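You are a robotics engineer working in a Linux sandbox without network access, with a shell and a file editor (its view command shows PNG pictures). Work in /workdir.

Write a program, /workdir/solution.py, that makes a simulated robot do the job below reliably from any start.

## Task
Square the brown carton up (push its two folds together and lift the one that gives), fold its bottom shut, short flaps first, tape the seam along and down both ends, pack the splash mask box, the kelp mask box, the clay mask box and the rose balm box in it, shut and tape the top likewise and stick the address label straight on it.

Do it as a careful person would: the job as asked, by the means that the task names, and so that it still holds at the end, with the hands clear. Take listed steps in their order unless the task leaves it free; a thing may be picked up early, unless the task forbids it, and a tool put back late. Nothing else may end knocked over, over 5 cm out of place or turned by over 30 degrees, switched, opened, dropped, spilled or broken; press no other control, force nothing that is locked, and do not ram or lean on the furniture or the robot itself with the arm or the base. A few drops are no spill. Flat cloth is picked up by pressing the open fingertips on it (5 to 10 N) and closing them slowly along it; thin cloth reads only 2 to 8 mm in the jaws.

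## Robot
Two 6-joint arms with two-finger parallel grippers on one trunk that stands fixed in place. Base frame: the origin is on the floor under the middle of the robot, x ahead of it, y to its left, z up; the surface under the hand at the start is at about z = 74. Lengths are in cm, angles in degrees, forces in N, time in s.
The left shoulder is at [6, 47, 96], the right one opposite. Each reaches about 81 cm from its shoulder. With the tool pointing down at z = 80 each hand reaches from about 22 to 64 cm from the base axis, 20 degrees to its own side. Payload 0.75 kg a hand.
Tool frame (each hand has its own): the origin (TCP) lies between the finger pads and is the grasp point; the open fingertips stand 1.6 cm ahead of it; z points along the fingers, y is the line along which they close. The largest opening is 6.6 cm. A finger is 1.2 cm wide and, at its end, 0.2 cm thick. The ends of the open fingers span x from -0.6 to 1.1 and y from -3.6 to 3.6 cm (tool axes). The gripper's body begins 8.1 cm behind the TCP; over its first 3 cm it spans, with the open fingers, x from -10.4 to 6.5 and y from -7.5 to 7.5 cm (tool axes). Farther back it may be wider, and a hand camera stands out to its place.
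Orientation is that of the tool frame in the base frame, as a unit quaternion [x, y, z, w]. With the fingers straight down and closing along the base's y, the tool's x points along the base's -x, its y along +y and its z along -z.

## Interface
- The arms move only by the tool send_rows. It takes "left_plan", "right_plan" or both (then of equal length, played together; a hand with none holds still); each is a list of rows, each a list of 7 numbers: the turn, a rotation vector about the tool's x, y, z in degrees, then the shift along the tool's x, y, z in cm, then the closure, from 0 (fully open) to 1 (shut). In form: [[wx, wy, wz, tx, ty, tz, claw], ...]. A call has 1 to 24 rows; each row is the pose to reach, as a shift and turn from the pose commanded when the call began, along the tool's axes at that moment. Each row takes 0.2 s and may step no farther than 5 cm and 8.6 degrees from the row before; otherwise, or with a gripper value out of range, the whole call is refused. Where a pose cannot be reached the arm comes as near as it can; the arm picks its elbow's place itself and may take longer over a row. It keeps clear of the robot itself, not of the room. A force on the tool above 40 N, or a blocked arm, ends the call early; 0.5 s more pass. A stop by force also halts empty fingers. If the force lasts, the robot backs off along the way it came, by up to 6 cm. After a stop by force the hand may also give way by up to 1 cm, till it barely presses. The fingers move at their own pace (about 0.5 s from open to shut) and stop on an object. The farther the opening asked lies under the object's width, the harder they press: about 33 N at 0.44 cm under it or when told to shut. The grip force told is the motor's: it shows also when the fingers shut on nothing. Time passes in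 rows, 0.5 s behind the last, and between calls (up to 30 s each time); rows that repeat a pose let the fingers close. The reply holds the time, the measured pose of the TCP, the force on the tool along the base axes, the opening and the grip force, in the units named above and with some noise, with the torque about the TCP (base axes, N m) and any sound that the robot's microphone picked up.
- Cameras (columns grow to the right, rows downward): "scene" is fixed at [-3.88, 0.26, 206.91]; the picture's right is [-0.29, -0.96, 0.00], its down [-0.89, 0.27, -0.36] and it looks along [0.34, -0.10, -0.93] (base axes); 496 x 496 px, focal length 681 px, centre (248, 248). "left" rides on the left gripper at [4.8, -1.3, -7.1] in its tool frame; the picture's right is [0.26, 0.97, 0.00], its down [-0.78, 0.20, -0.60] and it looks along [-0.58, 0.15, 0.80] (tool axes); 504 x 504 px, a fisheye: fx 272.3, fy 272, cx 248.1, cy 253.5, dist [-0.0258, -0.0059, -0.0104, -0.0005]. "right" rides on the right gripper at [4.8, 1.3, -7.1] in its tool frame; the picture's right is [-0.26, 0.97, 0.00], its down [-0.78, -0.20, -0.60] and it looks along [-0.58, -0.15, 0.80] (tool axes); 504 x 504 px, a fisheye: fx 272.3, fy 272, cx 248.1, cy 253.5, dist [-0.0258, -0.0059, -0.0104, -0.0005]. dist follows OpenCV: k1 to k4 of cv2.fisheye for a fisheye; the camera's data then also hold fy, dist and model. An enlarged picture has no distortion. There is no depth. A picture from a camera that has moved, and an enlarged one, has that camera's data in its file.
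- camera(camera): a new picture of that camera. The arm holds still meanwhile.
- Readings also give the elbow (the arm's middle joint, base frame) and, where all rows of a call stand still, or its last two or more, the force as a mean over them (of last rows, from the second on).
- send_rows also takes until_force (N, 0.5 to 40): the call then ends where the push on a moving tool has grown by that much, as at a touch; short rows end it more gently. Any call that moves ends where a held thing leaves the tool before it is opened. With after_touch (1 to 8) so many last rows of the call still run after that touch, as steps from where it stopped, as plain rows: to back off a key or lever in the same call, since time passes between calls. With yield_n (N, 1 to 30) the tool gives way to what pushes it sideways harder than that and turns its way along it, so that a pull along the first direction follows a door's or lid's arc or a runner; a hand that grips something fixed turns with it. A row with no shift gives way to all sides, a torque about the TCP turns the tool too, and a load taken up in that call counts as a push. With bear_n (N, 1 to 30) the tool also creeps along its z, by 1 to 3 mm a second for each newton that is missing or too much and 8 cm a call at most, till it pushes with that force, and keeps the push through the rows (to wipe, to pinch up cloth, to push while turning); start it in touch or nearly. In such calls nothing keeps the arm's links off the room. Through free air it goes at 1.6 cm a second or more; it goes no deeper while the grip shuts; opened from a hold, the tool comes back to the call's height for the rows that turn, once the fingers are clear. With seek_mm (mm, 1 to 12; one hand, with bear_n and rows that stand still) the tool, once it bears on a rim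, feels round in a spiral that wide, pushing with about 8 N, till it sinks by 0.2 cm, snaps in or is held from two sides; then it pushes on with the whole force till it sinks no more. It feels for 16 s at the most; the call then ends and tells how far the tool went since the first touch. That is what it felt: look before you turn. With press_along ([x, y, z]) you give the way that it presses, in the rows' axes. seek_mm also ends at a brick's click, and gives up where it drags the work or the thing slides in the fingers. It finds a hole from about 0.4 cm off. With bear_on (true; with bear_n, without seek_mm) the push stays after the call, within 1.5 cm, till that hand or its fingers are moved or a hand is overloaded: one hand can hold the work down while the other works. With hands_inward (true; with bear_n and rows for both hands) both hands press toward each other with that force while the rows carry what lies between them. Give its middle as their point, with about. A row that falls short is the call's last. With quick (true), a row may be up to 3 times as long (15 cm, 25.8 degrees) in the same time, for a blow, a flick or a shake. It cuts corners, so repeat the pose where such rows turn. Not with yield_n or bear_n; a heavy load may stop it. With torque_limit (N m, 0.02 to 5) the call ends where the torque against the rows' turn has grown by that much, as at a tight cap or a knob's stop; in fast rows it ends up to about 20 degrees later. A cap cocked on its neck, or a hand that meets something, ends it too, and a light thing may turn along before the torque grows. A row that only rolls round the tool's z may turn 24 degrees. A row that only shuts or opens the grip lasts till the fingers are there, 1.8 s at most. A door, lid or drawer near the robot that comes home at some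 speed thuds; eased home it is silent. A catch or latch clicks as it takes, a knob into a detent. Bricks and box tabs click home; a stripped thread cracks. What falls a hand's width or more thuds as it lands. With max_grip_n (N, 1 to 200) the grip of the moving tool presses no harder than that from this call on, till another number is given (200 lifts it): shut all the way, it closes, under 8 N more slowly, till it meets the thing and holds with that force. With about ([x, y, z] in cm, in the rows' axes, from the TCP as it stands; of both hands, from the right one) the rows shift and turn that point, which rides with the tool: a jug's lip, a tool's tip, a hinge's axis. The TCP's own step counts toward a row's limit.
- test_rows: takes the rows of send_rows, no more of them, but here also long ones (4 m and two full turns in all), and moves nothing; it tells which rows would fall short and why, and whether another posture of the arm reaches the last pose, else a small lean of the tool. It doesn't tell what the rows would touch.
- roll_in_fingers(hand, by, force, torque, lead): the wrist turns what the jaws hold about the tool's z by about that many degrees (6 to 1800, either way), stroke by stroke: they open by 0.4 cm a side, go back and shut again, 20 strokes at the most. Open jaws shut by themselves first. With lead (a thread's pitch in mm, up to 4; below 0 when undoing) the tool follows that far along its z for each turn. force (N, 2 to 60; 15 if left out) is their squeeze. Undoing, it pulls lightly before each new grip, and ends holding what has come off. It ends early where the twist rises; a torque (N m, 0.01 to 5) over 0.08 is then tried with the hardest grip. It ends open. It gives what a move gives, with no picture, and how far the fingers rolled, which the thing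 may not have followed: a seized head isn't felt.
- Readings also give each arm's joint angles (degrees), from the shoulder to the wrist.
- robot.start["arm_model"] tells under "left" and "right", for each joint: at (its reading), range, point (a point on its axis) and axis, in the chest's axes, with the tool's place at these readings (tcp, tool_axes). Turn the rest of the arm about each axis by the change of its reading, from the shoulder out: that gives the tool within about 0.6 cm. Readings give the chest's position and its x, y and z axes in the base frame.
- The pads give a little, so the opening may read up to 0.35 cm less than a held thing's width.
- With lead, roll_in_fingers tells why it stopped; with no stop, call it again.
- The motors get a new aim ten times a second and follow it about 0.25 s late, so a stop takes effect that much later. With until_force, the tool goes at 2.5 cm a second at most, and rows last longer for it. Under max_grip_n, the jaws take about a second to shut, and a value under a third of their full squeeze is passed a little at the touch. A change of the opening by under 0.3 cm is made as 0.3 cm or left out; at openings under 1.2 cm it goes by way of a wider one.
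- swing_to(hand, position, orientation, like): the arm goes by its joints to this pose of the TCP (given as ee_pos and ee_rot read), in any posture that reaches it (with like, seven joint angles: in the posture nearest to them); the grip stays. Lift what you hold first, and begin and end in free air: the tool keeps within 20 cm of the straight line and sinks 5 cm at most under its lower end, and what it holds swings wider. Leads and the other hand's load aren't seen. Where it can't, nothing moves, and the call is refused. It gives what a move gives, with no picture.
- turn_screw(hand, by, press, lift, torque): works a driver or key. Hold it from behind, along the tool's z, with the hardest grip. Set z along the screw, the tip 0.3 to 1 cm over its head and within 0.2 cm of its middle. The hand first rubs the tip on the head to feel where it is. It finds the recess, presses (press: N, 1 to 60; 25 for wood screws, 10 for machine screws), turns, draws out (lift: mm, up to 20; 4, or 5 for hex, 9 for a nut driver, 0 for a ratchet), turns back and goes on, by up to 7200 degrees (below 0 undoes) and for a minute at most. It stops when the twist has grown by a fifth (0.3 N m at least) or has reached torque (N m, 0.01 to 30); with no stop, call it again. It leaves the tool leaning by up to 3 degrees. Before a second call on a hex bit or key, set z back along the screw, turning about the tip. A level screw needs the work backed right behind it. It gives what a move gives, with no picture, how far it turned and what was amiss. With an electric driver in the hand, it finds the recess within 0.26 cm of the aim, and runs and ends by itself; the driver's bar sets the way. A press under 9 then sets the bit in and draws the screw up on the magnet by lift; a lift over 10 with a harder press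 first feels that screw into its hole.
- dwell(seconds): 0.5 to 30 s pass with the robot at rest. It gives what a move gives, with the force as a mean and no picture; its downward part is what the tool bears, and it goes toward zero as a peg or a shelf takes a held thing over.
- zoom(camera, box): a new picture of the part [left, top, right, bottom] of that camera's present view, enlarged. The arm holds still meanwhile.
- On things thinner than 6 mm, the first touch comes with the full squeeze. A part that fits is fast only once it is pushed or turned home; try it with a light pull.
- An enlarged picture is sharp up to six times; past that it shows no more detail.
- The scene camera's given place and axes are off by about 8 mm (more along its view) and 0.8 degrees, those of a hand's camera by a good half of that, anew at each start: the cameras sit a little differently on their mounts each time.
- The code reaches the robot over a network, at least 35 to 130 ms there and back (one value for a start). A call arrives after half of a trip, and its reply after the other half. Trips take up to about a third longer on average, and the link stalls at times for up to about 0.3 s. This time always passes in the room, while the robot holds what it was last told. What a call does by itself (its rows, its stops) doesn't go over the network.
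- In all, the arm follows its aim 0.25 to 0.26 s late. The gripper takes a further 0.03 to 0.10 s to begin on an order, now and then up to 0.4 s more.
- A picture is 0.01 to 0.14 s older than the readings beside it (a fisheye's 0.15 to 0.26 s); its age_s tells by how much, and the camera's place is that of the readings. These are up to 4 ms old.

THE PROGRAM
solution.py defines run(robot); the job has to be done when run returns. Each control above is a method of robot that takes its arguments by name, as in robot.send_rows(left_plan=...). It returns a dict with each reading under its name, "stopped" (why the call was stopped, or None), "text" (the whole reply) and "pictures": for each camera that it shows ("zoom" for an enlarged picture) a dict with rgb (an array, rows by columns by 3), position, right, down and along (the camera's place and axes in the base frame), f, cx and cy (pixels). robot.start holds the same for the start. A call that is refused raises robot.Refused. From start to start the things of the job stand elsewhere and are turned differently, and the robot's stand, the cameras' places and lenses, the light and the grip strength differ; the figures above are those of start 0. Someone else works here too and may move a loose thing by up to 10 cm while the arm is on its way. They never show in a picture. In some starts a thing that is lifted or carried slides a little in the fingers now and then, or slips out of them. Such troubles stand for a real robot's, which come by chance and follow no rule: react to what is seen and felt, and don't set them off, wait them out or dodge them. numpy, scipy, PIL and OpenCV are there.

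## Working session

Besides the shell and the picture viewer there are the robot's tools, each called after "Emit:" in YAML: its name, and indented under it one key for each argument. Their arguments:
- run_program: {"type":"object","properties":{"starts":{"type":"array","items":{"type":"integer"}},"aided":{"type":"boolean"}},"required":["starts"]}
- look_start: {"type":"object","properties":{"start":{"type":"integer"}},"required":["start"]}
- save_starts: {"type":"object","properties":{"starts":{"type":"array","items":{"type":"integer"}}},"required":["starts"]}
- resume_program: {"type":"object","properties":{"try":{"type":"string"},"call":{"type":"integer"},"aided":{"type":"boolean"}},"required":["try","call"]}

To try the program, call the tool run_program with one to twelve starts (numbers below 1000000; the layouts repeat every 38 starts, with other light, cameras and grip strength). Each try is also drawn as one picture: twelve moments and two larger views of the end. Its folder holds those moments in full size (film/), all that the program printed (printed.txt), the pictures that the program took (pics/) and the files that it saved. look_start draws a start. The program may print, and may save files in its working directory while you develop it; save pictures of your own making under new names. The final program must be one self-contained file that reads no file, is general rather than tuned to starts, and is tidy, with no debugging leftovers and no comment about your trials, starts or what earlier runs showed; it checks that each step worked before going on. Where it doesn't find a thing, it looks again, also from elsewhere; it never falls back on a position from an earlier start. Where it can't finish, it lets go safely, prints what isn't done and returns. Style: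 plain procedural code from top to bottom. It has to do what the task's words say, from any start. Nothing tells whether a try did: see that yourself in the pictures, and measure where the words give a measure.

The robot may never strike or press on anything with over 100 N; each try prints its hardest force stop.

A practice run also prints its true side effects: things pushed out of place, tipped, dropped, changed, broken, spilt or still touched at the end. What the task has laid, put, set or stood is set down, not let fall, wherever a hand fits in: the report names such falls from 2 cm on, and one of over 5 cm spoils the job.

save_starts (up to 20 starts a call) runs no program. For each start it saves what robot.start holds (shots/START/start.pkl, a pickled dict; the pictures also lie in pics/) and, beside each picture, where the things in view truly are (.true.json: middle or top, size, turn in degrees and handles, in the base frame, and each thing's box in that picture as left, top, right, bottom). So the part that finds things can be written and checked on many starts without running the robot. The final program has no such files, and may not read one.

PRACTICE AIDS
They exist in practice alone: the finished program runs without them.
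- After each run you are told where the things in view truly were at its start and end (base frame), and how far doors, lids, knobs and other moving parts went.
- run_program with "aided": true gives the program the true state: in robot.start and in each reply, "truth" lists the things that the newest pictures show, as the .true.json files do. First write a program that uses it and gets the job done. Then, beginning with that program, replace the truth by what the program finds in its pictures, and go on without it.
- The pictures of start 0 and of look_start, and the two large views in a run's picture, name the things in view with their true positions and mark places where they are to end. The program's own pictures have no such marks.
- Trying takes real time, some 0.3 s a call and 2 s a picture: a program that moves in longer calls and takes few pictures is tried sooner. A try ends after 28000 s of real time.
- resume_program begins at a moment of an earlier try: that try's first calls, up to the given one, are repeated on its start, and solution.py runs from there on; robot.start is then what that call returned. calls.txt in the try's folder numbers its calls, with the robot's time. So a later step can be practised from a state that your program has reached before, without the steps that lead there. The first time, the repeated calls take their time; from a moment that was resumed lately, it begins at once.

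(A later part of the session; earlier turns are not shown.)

```bash
cd /workdir; ls; wc -l src/*.py dev/*
```

```text
__pycache__
dev
pics
runs
shots
solution.py
src
start0
view
   365 src/a_motion.py
   297 src/b_vision.py
   128 src/c_fit.py
   243 src/d_things.py
   140 src/e_boxes.py
   177 src/f_carton.py
    49 src/g_flaps.py
   128 src/h_tape.py
    78 src/i_over.py
     3 dev/at.sh
    85 dev/ba.py
    37 dev/choose.py
     8 dev/col.py
  1664 dev/core.py
    59 dev/dev.py
    20 dev/fitk.py
    19 dev/hand.py
    23 dev/io2.py
    14 dev/kfit.py
    47 dev/kin.py
     2 dev/l.sh
     4 dev/last.sh
    23 dev/lay.py
   330 dev/lib.py
    22 dev/maps.py
     3 dev/mk.sh
    10 dev/mont.py
    20 dev/mont0.py
    33 dev/off.py
    24 dev/search1.py
    10 dev/search2.py
     6 dev/tape_util.py
  4071 total
```

```bash
cd /workdir; cat src/a_motion.py
```

```text
"""Sets a flat carton up, tapes its bottom, packs four boxes, tapes its top and labels it.

Lengths are in cm, angles in degrees, forces in N. All places are true places in the base frame:
the joints' zero errors and the cameras' mounts are measured first and allowed for from then on.
"""
from types import SimpleNamespace

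import cv2
import numpy as np
from scipy.sparse import coo_matrix
from scipy.sparse.csgraph import connected_components
from scipy.linalg import block_diag
from scipy.spatial import ConvexHull
from scipy.spatial.transform import Rotation

X, Y, Z = np.eye(3)
TABLE = 74.0
SIDE = {'left': 1, 'right': -1}
HANDS = tuple(SIDE)
OTHER = {'left': 'right', 'right': 'left'}
S = SimpleNamespace()  # what the program knows at the moment


class Failed(Exception):
    """A step that can't be finished."""


# ---------------------------------------------------------------- geometry

def vec(*values):
    return np.array(values, float)


def norm(v):
    return float(np.linalg.norm(v))


def unit(v):
    return v / np.linalg.norm(v, axis=-1, keepdims=True)


def sin(angle):
    return np.sin(np.radians(angle))


def cos(angle):
    return np.cos(np.radians(angle))


def wrap(angle, period=360):
    return (angle + period / 2) % period - period / 2


def heading(yaw):
    return vec(cos(yaw), sin(yaw), 0)


def yaw_of(v):
    return float(np.degrees(np.arctan2(v[1], v[0])))


def turn(rotvec):
    return Rotation.from_rotvec(rotvec, degrees=True).as_matrix()


def rotvec(matrix):
    return Rotation.from_matrix(matrix).as_rotvec(degrees=True)


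def about_y(angle):
    c, s = cos(angle), sin(angle)
    return np.array([[c, 0, s], [0, 1, 0], [-s, 0, c]])


def about_z(angle):
    c, s = cos(angle), sin(angle)
    return np.array([[c, -s, 0], [s, c, 0], [0, 0, 1]])


def tool(along, x):
    """The tool's axes with the fingers pointing `along` and the camera's side toward `x`."""
    z = unit(along)
    y = unit(np.cross(z, x))
    return np.column_stack([np.cross(y, z), y, z])


def jaws(along, y):
    """The tool's axes with the fingers pointing `along` and closing along `y`."""
    return tool(along, np.cross(y, along))


def by_tip(tip, axes):
    """The tool's pose that puts the middle of the fingertips at `tip`."""
    return tip - axes @ TIP, axes


# ---------------------------------------------------------------- the arms

TIP = vec(0.25, 0, 1.6)
UPPER, FORE, WRIST = vec(5.95, 0, 30), 30.0, 20.0
REACH = norm(UPPER) + FORE
LIMITS = np.array([[-175, 175], [-104, 70], [2, 178], [-175, 175], [12, 126], [-175, 175]])
FRICTION = vec(0.33, 0.68, 0.52, 0.25, 0.25, 0.35)  # how far each joint trails its aim
STIFFNESS = vec(1.4, 5.4, 4.5, 0.68, 1.6, 0.4)  # N m a degree


def shoulder(hand):
    return vec(6, 47 * SIDE[hand], 96)


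def chain(hand, q):
    """The tool's pose, the joints' axes and a point on each axis."""
    s, base = -SIDE[hand], shoulder(hand)
    r1 = about_z(s * q[0])
    elbow = base + r1 @ about_y(q[1]) @ UPPER
    r3 = r1 @ about_y(q[1] + q[2])
    wrist = elbow + r3[:, 2] * FORE
    r4 = r3 @ about_z(s * q[3])
    axes = r4 @ about_y(q[4]) @ about_z(s * q[5])
    return ((wrist + axes[:, 2] * WRIST, axes),
            np.array([s * Z, r1[:, 1], r1[:, 1], s * r3[:, 2], r4[:, 1], s * axes[:, 2]]),
            np.array([base, base, elbow, wrist, wrist, wrist]))


def forward(hand, q):
    return chain(hand, q)[0]


def slack(hand, pose):
    """How much farther the arm could stretch at this pose."""
    return REACH - norm(pose[0] - WRIST * pose[1][:, 2] - shoulder(hand))


def inverse(hand, pose):
    """The joint angles, with the wrist bent the usual way; an arm that falls short is stretched."""
    s, upper = -SIDE[hand], norm(UPPER)
    w = pose[0] - WRIST * pose[1][:, 2] - shoulder(hand)
    d = min(norm(w), REACH - 0.5)
    crank = np.arctan2(UPPER[0], UPPER[2])
    q2 = np.arctan2(norm(w[:2]), w[2]) - np.arccos((upper ** 2 + d * d - FORE ** 2) / (2 * upper * d))
    q3 = np.arccos((d * d - upper ** 2 - FORE ** 2) / (2 * upper * FORE))
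    m = (about_z(yaw_of(w)) @ about_y(np.degrees(q2 + q3))).T @ pose[1]
    return np.degrees([s * np.arctan2(w[1], w[0]), q2 - crank, q3 + crank, s * np.arctan2(m[1, 2], m[0, 2]),
                       np.arccos(np.clip(m[2, 2], -1, 1)), s * np.arctan2(m[2, 1], -m[2, 0])])


def leeway(hand, poses):
    """How far the arm keeps from its limits on the way through these poses; 5 degrees count as 1 cm."""
    path = poses[:1] + [p for a, b in zip(poses, poses[1:]) for p in between(a, b, count_steps(a, b, 12, 25))]
    q = np.array([inverse(hand, pose) for pose in path])
    if np.abs(np.diff(q, axis=0)).max(initial=0) > 100:
        return -10
    return min((q - LIMITS[:, 0]).min() / 5, (LIMITS[:, 1] - q).min() / 5, *(slack(hand, pose) for pose in path))


def leaning(hand, tip, axes):
    """The pose with the fingertips at `tip`, leant toward the shoulder as far as the reach asks for."""
    pivot = unit(np.cross(axes[:, 2], tip - shoulder(hand)))
    for angle in range(26):
        pose = by_tip(tip, turn(angle * pivot) @ axes)
        if slack(hand, pose) > 2.5:
            break
    return pose


def levers(hand, q):
    """How the hand's working point shifts (m) for a radian of each joint."""
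    (place, axes), joint_axes, points = chain(hand, q)
    return np.cross(joint_axes, place + axes @ S.point[hand] - points) / 100


def read_joints(hand, reply):
    return np.delete(np.array(reply[hand + '_joint angles'], float), 2)


def read_pose(hand, reply):
    return vec(*reply[hand + '_ee_pos']), Rotation.from_quat(reply[hand + '_ee_rot']).as_matrix()


def true_pose(hand, reply, zero):
    """Where the tool is, given the joints' zero errors."""
    q = read_joints(hand, reply)
    (p, axes), (p0, axes0), (p1, axes1) = read_pose(hand, reply), forward(hand, q), forward(hand, q + zero)
    return p + p1 - p0, axes1 @ axes0.T @ axes


def joints(hand):
    return read_joints(hand, S.reply) + S.zero[hand]


def pose_of(hand):
    return true_pose(hand, S.reply, S.zero[hand])


def tip_of(hand):
    place, axes = pose_of(hand)
    return place + axes @ TIP


def lag(hand):
    """How far the hand's working point is from its aim."""
    place, axes = pose_of(hand)
    return S.aim[hand][0] - place + (S.aim[hand][1] - axes) @ S.point[hand]


def width(hand):
    return S.reply[hand + '_width']


def take(reply):
    S.reply = reply
    S.heard += reply.get('heard') or ''


def begin(robot):
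    S.robot, S.reply, S.heard = robot, robot.start, ''
    S.zero = {hand: np.zeros(6) for hand in HANDS}
    S.mount = {camera: np.zeros(6) for camera in HANDS + ('scene',)}
    S.claw, S.point = {hand: 0.0 for hand in HANDS}, {hand: TIP for hand in HANDS}
    S.load, S.hold, S.packed = {hand: [] for hand in HANDS}, {}, []
    S.aim, S.order, S.lead, S.push = {}, {}, {}, {}
    for hand in HANDS:
        forget(hand)


def forget(hand):
    """Takes the hand's present pose for its aim."""
    S.aim[hand], S.order[hand] = pose_of(hand), read_pose(hand, S.reply)
    S.lead[hand], S.push[hand] = np.zeros(6), np.zeros(3)


def order_for(hand, q, lead, push):
    """The pose to command so that the soft joints come to q while the working point gives that push."""
    return forward(hand, q - S.zero[hand] + lead + levers(hand, q) @ push / STIFFNESS)


def between(a, b, n):
    swing = rotvec(b[1] @ a[1].T)
    return [(a[0] + (b[0] - a[0]) * k / n, turn(swing * k / n) @ a[1]) for k in range(1, n + 1)]


def count_steps(a, b, step, angle):
    return max(1, int(np.ceil(max(norm(b[0] - a[0]) / step, norm(rotvec(b[1] @ a[1].T)) / angle) - 1e-6)))


def send(paths, claws=None, pushes=None, **options):
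    """Plays a list of poses for each hand together; pushes are eased in. False if it was stopped."""
    n = max(len(path) for path in paths.values())
    S.claw.update(claws or {})
    rows = {hand: [] for hand in paths}
    last = {hand: (inverse(hand, S.aim[hand]), S.order[hand]) for hand in paths}
    for k in range(n):
        now = {}
        for hand, path in paths.items():
            q = inverse(hand, path[min(k, len(path) - 1)])
            S.lead[hand] = np.clip(S.lead[hand] + 3 * (q - last[hand][0]), -FRICTION, FRICTION)
            if pushes and hand in pushes:
                S.push[hand] = S.push[hand] + (pushes[hand] - S.push[hand]) / (n - k)
            now[hand] = q, order_for(hand, q, S.lead[hand], S.push[hand])
        parts = max(count_steps(last[hand][1], now[hand][1], 4.9, 8.5) for hand in paths)
        for hand in paths:
            rows[hand] += between(last[hand][1], now[hand][1], parts)
        last = now
    for first in range(0, len(next(iter(rows.values()))), 24):
        plans = {}
        for hand in paths:
            (place, axes), part = S.order[hand], rows[hand][first:first + 24]
            plans[hand + '_plan'] = [[*rotvec(axes.T @ a).tolist(), *(axes.T @ (p - place)).tolist(),
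                                      float(S.claw[hand])] for p, a in part]
            S.order[hand] = part[-1]
        take(S.robot.send_rows(**plans, **options))
        if S.reply['stopped'] or any('out of reach' in key for key in S.reply):
            for hand in HANDS:
                forget(hand)
            return False
    S.aim.update({hand: path[-1] for hand, path in paths.items()})
    return True


def move(goals, step=4.0, angle=7.0, hold=0, **options):
    """Moves the hands together on straight lines; each goal is a pose or a list of poses."""
    goals = {hand: goal if isinstance(goal, list) else [goal] for hand, goal in goals.items()}
    paths = {hand: [S.aim[hand]] for hand in goals}
    for poses in zip(*goals.values()):
        n = max(count_steps(path[-1], pose, step, angle) for path, pose in zip(paths.values(), poses))
        for path, pose in zip(paths.values(), poses):
            path += between(path[-1], pose, n)
    return send({hand: path[1:] + path[-1:] * hold for hand, path in paths.items()}, **options)


def shifted(pose, by):
    return pose[0] + by, pose[1]


def shift(hand, by, **options):
    return move({hand: shifted(S.aim[hand], by)}, **options)


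def grip(hand, claw):
    send({hand: [S.aim[hand]]}, {hand: claw})


def dwell(seconds):
    take(S.robot.dwell(seconds=seconds))


def settle(*hands, within=0.15, tries=3):
    """Takes up the lag of hands that stand in free air."""
    for _ in range(tries):
        off = [hand for hand in hands if norm(lag(hand)) > within
               or norm(rotvec(S.aim[hand][1] @ pose_of(hand)[1].T)) > 0.8]
        if not off:
            return
        for hand in off:
            q = inverse(hand, pose_of(hand))
            S.order[hand] = order_for(hand, q, S.lead[hand], S.push[hand])
            rest = inverse(hand, S.aim[hand]) - q
            S.lead[hand] = np.where(np.abs(rest) > 0.08, FRICTION * np.sign(rest), S.lead[hand])
        send({hand: [S.aim[hand]] for hand in off})


def go(goals, **options):
    """Moves through free air and ends on the spot."""
    if not move(goals, **options):
        raise Failed('a hand met something on its way')
    settle(*goals)


def needed_push(hand, most):
    """The push that would take up the hand's lag."""
    arm = levers(hand, joints(hand))
    give = 100 * arm.T @ np.diag(np.radians(1 / STIFFNESS)) @ arm
    push = S.push[hand] + 0.8 * np.linalg.solve(give + 0.08 * np.eye(3), lag(hand))
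    return push * min(1, most / (norm(push) + 1e-9))


def work(goals, most, step=1.0, angle=5.0):
    """Follows lists of poses against a load, with the push that it takes but `most` at the most."""
    for poses in zip(*goals.values()):
        if not move(dict(zip(goals, poses)), step, angle, pushes={h: needed_push(h, most) for h in goals}):
            return False
    return True


def ease(*hands):
    """Takes the push off."""
    send({hand: [S.aim[hand]] * 2 for hand in hands}, pushes={hand: np.zeros(3) for hand in hands})


def joint_path(hand, postures):
    """The poses on the way from the hand's aim through these postures, straight in the joints."""
    path, a = [], inverse(hand, S.aim[hand])
    for b in postures:
        n, part = 0, None
        while not part or any(count_steps(p, q, 4.2, 7.5) > 1 for p, q in zip(part, part[1:])):
            n += 1 + n // 4
            part = [forward(hand, a + (b - a) * k / n) for k in range(n + 1)]
        path, a = path + part[1:], b
    return path


def swing(postures):
    """Goes through free air by the joints; each hand has a list of postures."""
    if not send({hand: joint_path(hand, own) for hand, own in postures.items()}):
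        raise Failed('a hand met something on its way')
```

```bash
cd /workdir; cat src/b_vision.py src/c_fit.py
```

```text
# ---------------------------------------------------------------- solids

def solid(points):
    """The convex hull of some points: its corners, its faces' planes and short pieces of its edges,
    each with its middle, half its length and the normals of its two faces."""
    points = np.array(points, float)
    hull, pieces = ConvexHull(points), []
    for i, others in enumerate(hull.neighbors):
        for j in others:
            faces = hull.equations[[i, j], :3]
            if i < j and faces[0] @ faces[1] < 0.9999:
                a, b = points[np.intersect1d(hull.simplices[i], hull.simplices[j])]
                n = round(norm(b - a) / 2.4 + 0.1)
                pieces += [(a + (b - a) * (k + 0.5) / n, (b - a) / 2 / n, *faces) for k in range(n)]
    return SimpleNamespace(corners=points, planes=np.unique(hull.equations.round(5), axis=0),
                           pieces=np.array(pieces).reshape(-1, 4, 3))


def corners(xs, ys, zs):
    return [(x, y, z) for x in xs for y in ys for z in zs]


def block(xs, ys, zs):
    return solid(corners(xs, ys, zs))


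def drum(x, y, radius, zs, sides=20):
    return solid([(x + radius * cos(a), y + radius * sin(a), z)
                  for a in np.arange(sides) * 360 / sides for z in zs])


def first_hit(parts, origin, rays):
    """How far each ray goes till it meets one of the parts, each a solid with its place and axes."""
    hit = np.full(len(rays), np.inf)
    for shape, place, axes in parts:
        height = shape.planes[:, :3] @ (axes.T @ (origin - place)) + shape.planes[:, 3]
        slope = rays @ (axes @ shape.planes[:, :3].T) + 1e-12
        t = -height / slope
        enter, leave = np.where(slope < 0, t, -np.inf).max(1), np.where(slope > 0, t, np.inf).min(1)
        hit = np.where((enter < leave) & (enter > 0), np.minimum(hit, enter), hit)
    return hit


FINGER = {s: solid(corners((-0.8, 1.3), (-0.2 * s, 0.5 * s), (1.8,))
                   + corners((-2.9, 2.9), (-0.2 * s, 3.6 * s), (-4,))
                   + corners((-3.2, 3.2), (-0.2 * s, 4.4 * s), (-8,))) for s in (1, -1)}
PALM = [block((-3.5, 3.5), (-7.5, 7.5), (-11, -7.6)), block((-10.4, -3), (-2.6, 2.6), (-13.5, -8)),
        block((-3.5, 3.5), (-3.5, 3.5), (-23, -11)), block((3.5, 6.5), (-3, 3), (-9.5, -7))]
LINK = block((-4.5, 4.5), (-4.5, 4.5), (-3, 33))


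def hand_parts(pose, opening):
    place, axes = pose
    return [(FINGER[s], place + axes[:, 1] * s * opening / 2, axes) for s in (1, -1)] \
        + [(shape, place, axes) for shape in PALM]


def links(hand, q):
    _, joint_axes, points = chain(hand, q)
    return [(LINK, a, jaws(b - a, joint_axes[1])) for a, b in (points[1:3], points[2:4])]


def arm_parts(camera, reply):
    """The arms as that camera sees them."""
    parts = []
    for hand in HANDS:
        q = read_joints(hand, reply) + S.zero[hand]
        parts += hand_parts(forward(hand, q), reply[hand + '_width'])[:-1 if hand == camera else None]
        parts += links(hand, q)
    return parts


# ---------------------------------------------------------------- cameras

def place_camera(view, zero, mount):
    """The camera's true place and axes, given the errors of the joints and of its mount."""
    if view.camera == 'scene':
        return view.told[0] + mount[:3], turn(mount[3:]) @ view.told[1]
    place, axes = read_pose(view.camera, view.reply)
    true_place, true_axes = true_pose(view.camera, view.reply, zero)
    return (true_place + true_axes @ (axes.T @ (view.told[0] - place) + mount[:3]),
            true_axes @ turn(mount[3:]) @ axes.T @ view.told[1])


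def prepare(view):
    """Works out where the picture was taken from and where the arms hide the room."""
    view.origin, view.axes = place_camera(view, S.zero.get(view.camera), S.mount[view.camera])
    height, breadth = view.rgb.shape[:2]
    grid = np.stack(np.meshgrid(np.arange(2, breadth, 4), np.arange(2, height, 4)), -1)
    depth = first_hit(arm_parts(view.camera, view.reply), view.origin, rays_of(view, grid.reshape(-1, 2)))
    depth = np.minimum(depth, 1000).reshape(grid.shape[:2]).astype(np.float32)
    if view.dist is not None:
        depth[np.linalg.norm(grid - view.centre, axis=-1) > 272] = 0
    view.depth = cv2.erode(depth, np.ones((3, 3), np.uint8))
    view.tone = cv2.GaussianBlur(np.log(view.rgb.astype(np.float32) + 30), (0, 0), 0.7)
    return view


def picture(camera, box=None):
    if box is None:
        data = S.robot.camera(camera=camera)['pictures'][camera]
    else:
        data = S.robot.zoom(camera=camera, box=[int(round(v)) for v in box])['pictures']['zoom']
    axes = Rotation.from_matrix(np.column_stack([data['right'], data['down'], data['along']])).as_matrix()
    return prepare(SimpleNamespace(
        camera=camera, rgb=np.array(data['rgb']), told=(vec(*data['position']), axes),
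        reply={key: value for key, value in S.reply.items() if key.startswith(HANDS)},
        focal=vec(data['f'], data.get('fy') or data['f']), centre=vec(data['cx'], data['cy']),
        dist=data['dist'] if data.get('model') == 'fisheye' else None))


def overview(middle, radius):
    """An enlarged picture of that part of the room from the scene camera."""
    size = S.scene.rgb.shape[0]
    half = min(radius * S.scene.focal[0] / norm(middle - S.scene.origin), size / 2 - 1)
    spot = np.clip(project(S.scene, middle), half, size - half)
    return picture('scene', [*(spot - half), *(spot + half)])


def bulge(view, angle):
    return 1 + sum(k * angle ** (2 * i + 2) for i, k in enumerate(view.dist))


def project(view, points):
    q = (points - view.origin) @ view.axes
    if view.dist is None:
        return view.centre + view.focal * q[..., :2] / np.maximum(q[..., 2:], 1e-3)
    radius = np.linalg.norm(q[..., :2], axis=-1, keepdims=True) + 1e-9
    angle = np.minimum(np.arctan2(radius, q[..., 2:]), 1.35)
    return view.centre + view.focal * q[..., :2] / radius * angle * bulge(view, angle)


def rays_of(view, pixels):
    q = (pixels - view.centre) / view.focal
    if view.dist is None:
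        return unit(np.column_stack([q, np.ones(len(q))])) @ view.axes.T
    angle = radius = np.linalg.norm(q, axis=-1, keepdims=True) + 1e-9
    for _ in range(8):
        angle = np.minimum(radius / bulge(view, angle), 1.35)
    return np.hstack([q / radius * np.sin(angle), np.cos(angle)]) @ view.axes.T


def sample(image, pixels):
    pixels = (pixels - 0.5).astype(np.float32)
    return cv2.remap(image, pixels[..., 0], pixels[..., 1], cv2.INTER_LINEAR, borderMode=cv2.BORDER_REPLICATE)


def in_sight(view, points, pixels):
    inside = ((pixels > 3) & (pixels < vec(*view.rgb.shape[1::-1]) - 3)).all(-1)
    cell = np.clip(pixels // 4, 0, vec(*view.depth.shape[::-1]) - 1).astype(int)
    return inside & (view.depth[cell[..., 1], cell[..., 0]] > np.linalg.norm(points - view.origin, axis=-1))


def looking(hand, eye, target, up=Z):
    """The tool's pose that puts the hand's camera at `eye`, facing `target`."""
    s = SIDE[hand]
    axes = tool(target - eye, -up) @ tool(vec(-0.58, 0.15 * s, 0.8), vec(-0.78, 0.2 * s, -0.6)).T
    return eye - axes @ vec(4.8, -1.3 * s, -7.1), axes


# ---------------------------------------------------------------- calibration

AWAY = vec(-20, -20, 105, 0, 85, 0)
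SURVEY = [(47, -24, 138, -47, 45, -13), (76, 40, 51, -28, 94, 30), (70, 26, 56, -11, 69, 107),
          (62, 52, 34, -53, 93, -35), (68, 39, 51, -62, 72, -134), (30, 10, 80, 0, 75, -40),
          (4, 32, 68, 49, 110, -24), (7, 35, 50, 54, 106, 28), (6, 16, 91, 73, 72, 56),
          (-3, -15, 144, 79, 65, -26), (13, -31, 144, 56, 53, -12), (8, -12, 100, 0, 100, 8)]


def features(view):
    mask = cv2.resize((view.depth > 900).astype(np.uint8), view.rgb.shape[1::-1])
    finder = cv2.SIFT_create(1500, contrastThreshold=0.015, enable_precise_upscale=True)
    spots, looks = finder.detectAndCompute(cv2.cvtColor(view.rgb, cv2.COLOR_RGB2GRAY), mask)
    if len(spots) < 2:
        return np.zeros((2, 2)), np.zeros((2, 128), np.float32)
    return np.array([spot.pt for spot in spots]) + 0.5, np.sqrt(looks / looks.sum(1, keepdims=True))


def link_features(views, found, tolerance, ratio):
    """Chains like features whose rays meet: the view, the landmark and the ray of each sighting."""
    rays = [rays_of(view, spots) for view, (spots, _) in zip(views, found)]
    first = np.cumsum([0] + [len(r) for r in rays])
    links = []
    for a in range(len(views)):
        for b in range(a):
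            likeness = found[a][1] @ found[b][1].T
            i, j = np.arange(len(likeness)), likeness.argmax(1)
            best, mutual = likeness[i, j], likeness.argmax(0)[j] == i
            likeness[i, j] = -1
            keep = mutual & (1 - best < ratio ** 2 * (1 - likeness.max(1)))
            i, j = i[keep], j[keep]
            u, v, base = rays[a][i], rays[b][j], views[b].origin - views[a].origin
            uv = (u * v).sum(1)
            s = (u @ base - uv * (v @ base)) / np.maximum(1 - uv ** 2, 1e-6)
            t = s * uv - v @ base
            gap = np.linalg.norm(u * s[:, None] - v * t[:, None] - base, axis=1)
            keep = (s > 5) & (t > 5) & (gap < np.radians(tolerance) * (s + t))
            if keep.sum() >= 4:
                links.append([i[keep] + first[a], j[keep] + first[b]])
    if not links:
        raise Failed('the cameras show too little to measure the arms by')
    links = np.hstack(links)
    mark = connected_components(coo_matrix((np.ones(links.shape[1]), links), (first[-1],) * 2), False)[1]
    owner = np.repeat(np.arange(len(views)), np.diff(first))
    count, distinct = np.bincount(mark), np.bincount(np.unique(mark * 100 + owner) // 100)
    keep = (count[mark] >= 3) & (distinct[mark] >= 0.8 * count[mark])
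    owner = owner[keep]
    own_rays = np.einsum('ni,nij->nj', np.vstack(rays)[keep], np.array([v.axes for v in views])[owner])
    return owner, np.unique(mark[keep], return_inverse=True)[1], own_rays


def totals(index, values, shape):
    out = np.zeros(shape + values.shape[1:])
    np.add.at(out, index, values)
    return out


def split_errors(x):
    return {'left': x[:6], 'right': x[6:12]}, {'left': x[12:18], 'right': x[18:24], 'scene': x[24:]}


def adjust(views, owner, mark, own_rays, x, tolerances):
    """Bundle adjustment of the landmarks, the joints' zero errors and the cameras' mounts."""
    spread = np.r_[[0.8, 0.6, 0.5, 2, 2, 2] * 2, ([0.4] * 3 + [0.25] * 3) * 2, [0.7] * 6]

    def cameras(errors):
        zero, mount = split_errors(errors)
        poses = [place_camera(view, zero.get(view.camera), mount[view.camera]) for view in views]
        return np.array([pose[0] for pose in poses]), np.array([pose[1] for pose in poses])

    origins, axes = cameras(x)
    effect = np.column_stack([
        np.hstack([o - origins, rotvec(a @ axes.swapaxes(1, 2))]).ravel() / 0.01
        for o, a in map(cameras, x + 0.01 * np.eye(len(x)))])
    n, m, points = mark.max() + 1, len(views), None
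    for tolerance in np.radians(tolerances):
        origins, axes = cameras(x)
        start, ray = origins[owner], np.einsum('nij,nj->ni', axes[owner], own_rays)
        if points is None:
            across = np.eye(3) - ray[:, :, None] * ray[:, None]
            points = np.linalg.solve(totals(mark, across, (n,)) + 1e-7 * np.eye(3),
                                     totals(mark, across @ start[..., None], (n,)))[..., 0]
        distance = np.linalg.norm(points[mark] - start, axis=1)[:, None]
        toward = (points[mark] - start) / distance
        miss = (toward - ray)[..., None]
        weight = 1 / (tolerance ** 2 + (miss ** 2).sum(1, keepdims=True))
        by_point = (np.eye(3) - toward[:, :, None] * toward[:, None]) / distance[..., None]
        by_view = np.concatenate([-by_point, np.radians(np.cross(np.eye(3), ray[:, None]))], 2)
        point_t, view_t = by_point.swapaxes(1, 2) * weight, by_view.swapaxes(1, 2) * weight
        own = totals(mark, point_t @ by_point, (n,))
        own = np.linalg.inv(own + 1e-4 * np.eye(3) * (1 + np.trace(own, axis1=1, axis2=2))[:, None, None])
        pull = totals(mark, point_t @ miss, (n,))
        shared = totals((owner, mark), view_t @ by_point, (m, n))
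        passed, shared = (a.swapaxes(1, 2).reshape(6 * m, -1) for a in (shared @ own, shared))
        normal = block_diag(*totals(owner, view_t @ by_view, (m,))) - passed @ shared.T
        slope = totals(owner, view_t @ miss, (m,)).ravel() - passed @ pull.ravel()
        change = -np.linalg.solve(effect.T @ normal @ effect + np.diag(spread ** -2),
                                  effect.T @ slope + x / spread ** 2)
        x = x + change
        points = points - (own @ (pull + (shared.T @ effect @ change).reshape(n, 3, 1)))[..., 0]
    return x, points, np.linalg.norm(miss[..., 0], axis=1) < np.radians(0.25)


def solve_errors(views):
    found = [features(view) for view in views]
    x = np.zeros(30)
    for links, tolerances in (((6, 0.75), np.geomspace(3, 0.12, 12)), ((0.3, 0.88), np.geomspace(0.3, 0.1, 8))):
        owner, mark, own_rays = link_features(views, found, *links)
        x, points, fits = adjust(views, owner, mark, own_rays, x, tolerances)
        S.zero, S.mount = split_errors(x)
        for view in views:
            prepare(view)
    S.landmarks = points[np.bincount(mark, fits) >= 4]
    return np.bincount(owner, fits, len(views))


def calibrate():
    """Looks at the table from many postures and works out the errors of the arms and cameras."""
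    swing({hand: [AWAY] for hand in HANDS})
    S.scene = picture('scene')
    views = [S.scene, overview(vec(55, 0, TABLE), 28)]
    for nudge in (0, 5):
        for hand in HANDS:
            for q in SURVEY:
                swing({hand: [vec(*q) + nudge * vec(0, -1, 0, 1, 0, 1)]})
                dwell(0.5)
                views.append(picture(hand))
            swing({hand: [AWAY]})
        good = solve_errors(views) >= 25
        for hand in HANDS:
            forget(hand)
        seen = [view.camera for view, ok in zip(views, good) if ok]
        if 'scene' in seen and min(seen.count(hand) for hand in HANDS) >= 7:
            return views
    raise Failed('the cameras show too little to measure the arms by')



# ---------------------------------------------------------------- fitting shapes to pictures

def outline(parts):
    pieces = [shape.pieces @ axes.T for shape, _, axes in parts]
    for own, (_, place, _) in zip(pieces, parts):
        own[:, 0] += place
    return np.concatenate(pieces)


def facing(view, pieces, parts):
    """Which pieces of edges the parts themselves leave open to the camera."""
    middle, _, a, b = pieces.swapaxes(0, 1)
    back = view.origin - middle
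    one, other = (a * back).sum(1) > 0, (b * back).sum(1) > 0
    return np.where((a * b).sum(1) < 0.8, one | other, one ^ other) \
        & (first_hit(parts, view.origin, -unit(back)) > np.linalg.norm(back, axis=1) - 0.3)


def edges_near(view, pieces, shifts):
    """The picture's edges beside each piece: how far off (pixels) and how clear they are, how far
    each of the shifts moves the piece across itself, and how exact a match can be."""
    line = project(view, pieces[:, :1] + pieces[:, 1:2] * np.linspace(-0.8, 0.8, 7)[:, None])
    across = unit(line[:, -1] - line[:, 0] + 1e-9)[:, ::-1] * vec(1, -1)
    effect = ((project(view, pieces[:, 0] + 0.01 * shifts) - line[:, 3]) * across).sum(-1).T / 0.01
    exact = np.hypot(0.7, 0.08 * view.focal[0] / np.linalg.norm(pieces[:, 0] - view.origin, axis=1))
    span = 2.5 * np.linalg.norm(effect, axis=1) + 3 * exact
    offsets = np.arange(-2 - int(min(span.max(), 70)), 3 + int(min(span.max(), 70)))
    pixels = line[:, None] + across[:, None, None] * offsets[:, None, None]
    tone = sample(view.tone, pixels.reshape(len(line), -1, 2)).reshape(len(line), -1, 7, 3)
    steps = np.sort(tone[:, 2:] - tone[:, :-2], axis=2)[:, :, 2:5].mean(2)
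    slope = np.linalg.norm(steps, axis=-1)
    before, at, after = slope[:, :-2], slope[:, 1:-1], slope[:, 2:]
    peak = (at > before) & (at >= after) & (at > 0.025) & (np.abs(offsets[2:-2]) < span[:, None])
    where = offsets[2:-2] + (after - before) / np.maximum(4 * at - 2 * before - 2 * after, 1e-6) * peak
    clear = peak * at / (at + 0.06)
    best = np.argsort(-clear, axis=1)[:, :5]
    return np.take_along_axis(where, best, 1), np.take_along_axis(clear, best, 1), effect, exact


def sightings(model, x, spread, views, around):
    parts = model(x)
    pieces = outline(parts)
    shifts = np.array([outline(model(x + 0.01 * d))[:, 0] - pieces[:, 0] for d in np.diag(spread)]) / 0.01
    found = []
    for view in views:
        ends = project(view, pieces[:, :1] + pieces[:, 1:2] * vec(-1, 0, 1)[:, None])
        keep = np.flatnonzero(in_sight(view, pieces[:, 0], ends[:, 1])
                              & (np.linalg.norm(ends[:, 2] - ends[:, 0], axis=1) > 5))
        keep = keep[facing(view, pieces[keep], parts + list(around))]
        if len(keep):
            found.append(edges_near(view, pieces[keep], shifts[:, keep]))
    return [np.concatenate(column) for column in zip(*found)]


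def fit(model, x, spread, views, around=(), scales=(1, 0.35, 0.1)):
    """Moves a model's parameters, by about their spread at most, till its edges lie on those of the
    pictures. Returns them and how well the pictures bear them out, from 0 to 1."""
    x, spread, chance = np.array(x, float), np.array(spread, float), np.random.default_rng(0)
    gone, support = np.zeros(len(x)), 0.0
    for scale in scales:
        seen = sightings(model, x, spread * scale, views, around)
        if not seen:
            return x, 0.0
        where, clear, effect, exact = seen
        blur = np.hypot(exact, 0.25 * np.linalg.norm(effect, axis=1))

        def matches(step, tolerance):
            return clear * np.exp(-0.5 * (((step @ effect.T)[..., None] - where) / tolerance[:, None]) ** 2)

        trials = np.vstack([np.zeros(len(x)), chance.normal(size=(300, len(x)))])
        step = trials[np.argmax(matches(trials, blur).max(2).sum(1) - 0.5 * ((gone + trials * scale) ** 2).sum(1))]
        for share in (1, 1, 0.6, 0.3, 0.1, 0):
            tolerance = exact + share * (blur - exact)
            match = matches(step, tolerance)
            aim = where[np.arange(len(where)), match.argmax(1)]
            weighed = effect.T * match.max(1) / tolerance ** 2
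            step = np.linalg.solve(weighed @ effect + scale ** 2 * np.eye(len(x)), weighed @ aim - scale * gone)
        x, gone = x + step * scale * spread, gone + step * scale
        support = matches(step, 1.3 * exact).max(1).sum() / (len(where) + 4)
    return x, float(support)


def edge_maps(view, grain):
    """How clear a straight edge lies near each pixel, for twelve directions; grain is in pixels."""
    shrink = max(1.0, grain / 3)
    tone = cv2.resize(view.tone, None, fx=1 / shrink, fy=1 / shrink, interpolation=cv2.INTER_AREA)
    dx, dy = cv2.Sobel(tone, -1, 1, 0) / 4, cv2.Sobel(tone, -1, 0, 1) / 4
    maps = []
    for angle in np.arange(12) * 15:
        stroke = np.zeros((9, 9), np.float32)
        for t in np.linspace(-4, 4, 17):
            stroke[round(4 + t * sin(angle)), round(4 + t * cos(angle))] += 1 / 17
        across, along = (np.linalg.norm(cv2.filter2D(dx * a + dy * b, -1, stroke), axis=-1)
                         for a, b in ((sin(angle), -cos(angle)), (cos(angle), sin(angle))))
        slope = np.maximum(across - along, 0).astype(np.float32)
        clear = cv2.GaussianBlur(slope / (slope + 0.06), (0, 0), 1.0)
        maps.append(clear - 0.4 * cv2.GaussianBlur(clear, (0, 0), 5))
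    return np.array(maps), shrink


def search(model, middle, radius, yaws, views, count=6):
    """The likeliest places and turns, within the radius, of a model with the parameters x, y and yaw."""
    ticks = np.arange(-radius, radius + 0.1, 0.6)
    grid = np.array([[(x, y, 0)] for x in ticks for y in ticks if np.hypot(x, y) <= radius])
    total, number = np.zeros((2, len(yaws), len(grid)))
    for view in views:
        maps, shrink = edge_maps(view, 0.7 * view.focal[0] / norm(vec(*middle[:2], TABLE) - view.origin))
        for k, yaw in enumerate(yaws):
            parts = model(vec(*middle[:2], yaw))
            pieces = outline(parts)
            pieces = pieces[facing(view, pieces, parts)]
            pieces = pieces[::1 + len(pieces) // 50]
            points = grid + pieces[:, 0]
            pixels = project(view, points)
            way = project(view, points + pieces[:, 1]) - pixels
            direction = np.round(np.degrees(np.arctan2(way[..., 1], way[..., 0])) / 15).astype(int) % 12
            seen = in_sight(view, points, pixels)
            cell = np.clip(pixels / shrink, 0, vec(*maps.shape[:0:-1]) - 1).astype(int)
            total[k] += (maps[direction, cell[..., 1], cell[..., 0]] * seen).sum(1)
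            number[k] += seen.sum(1)
    score, found = total / (number + 0.3 * number.max() + 1), []
    for _ in range(count):
        k, i = np.unravel_index(score.argmax(), score.shape)
        found.append(vec(*(middle[:2] + grid[i, 0, :2]), yaws[k]))
        score[np.ix_(np.abs(wrap(yaws - yaws[k], 180)) < 25, np.linalg.norm(grid[:, 0] - grid[i], axis=1) < 2)] = -1
    return found
```

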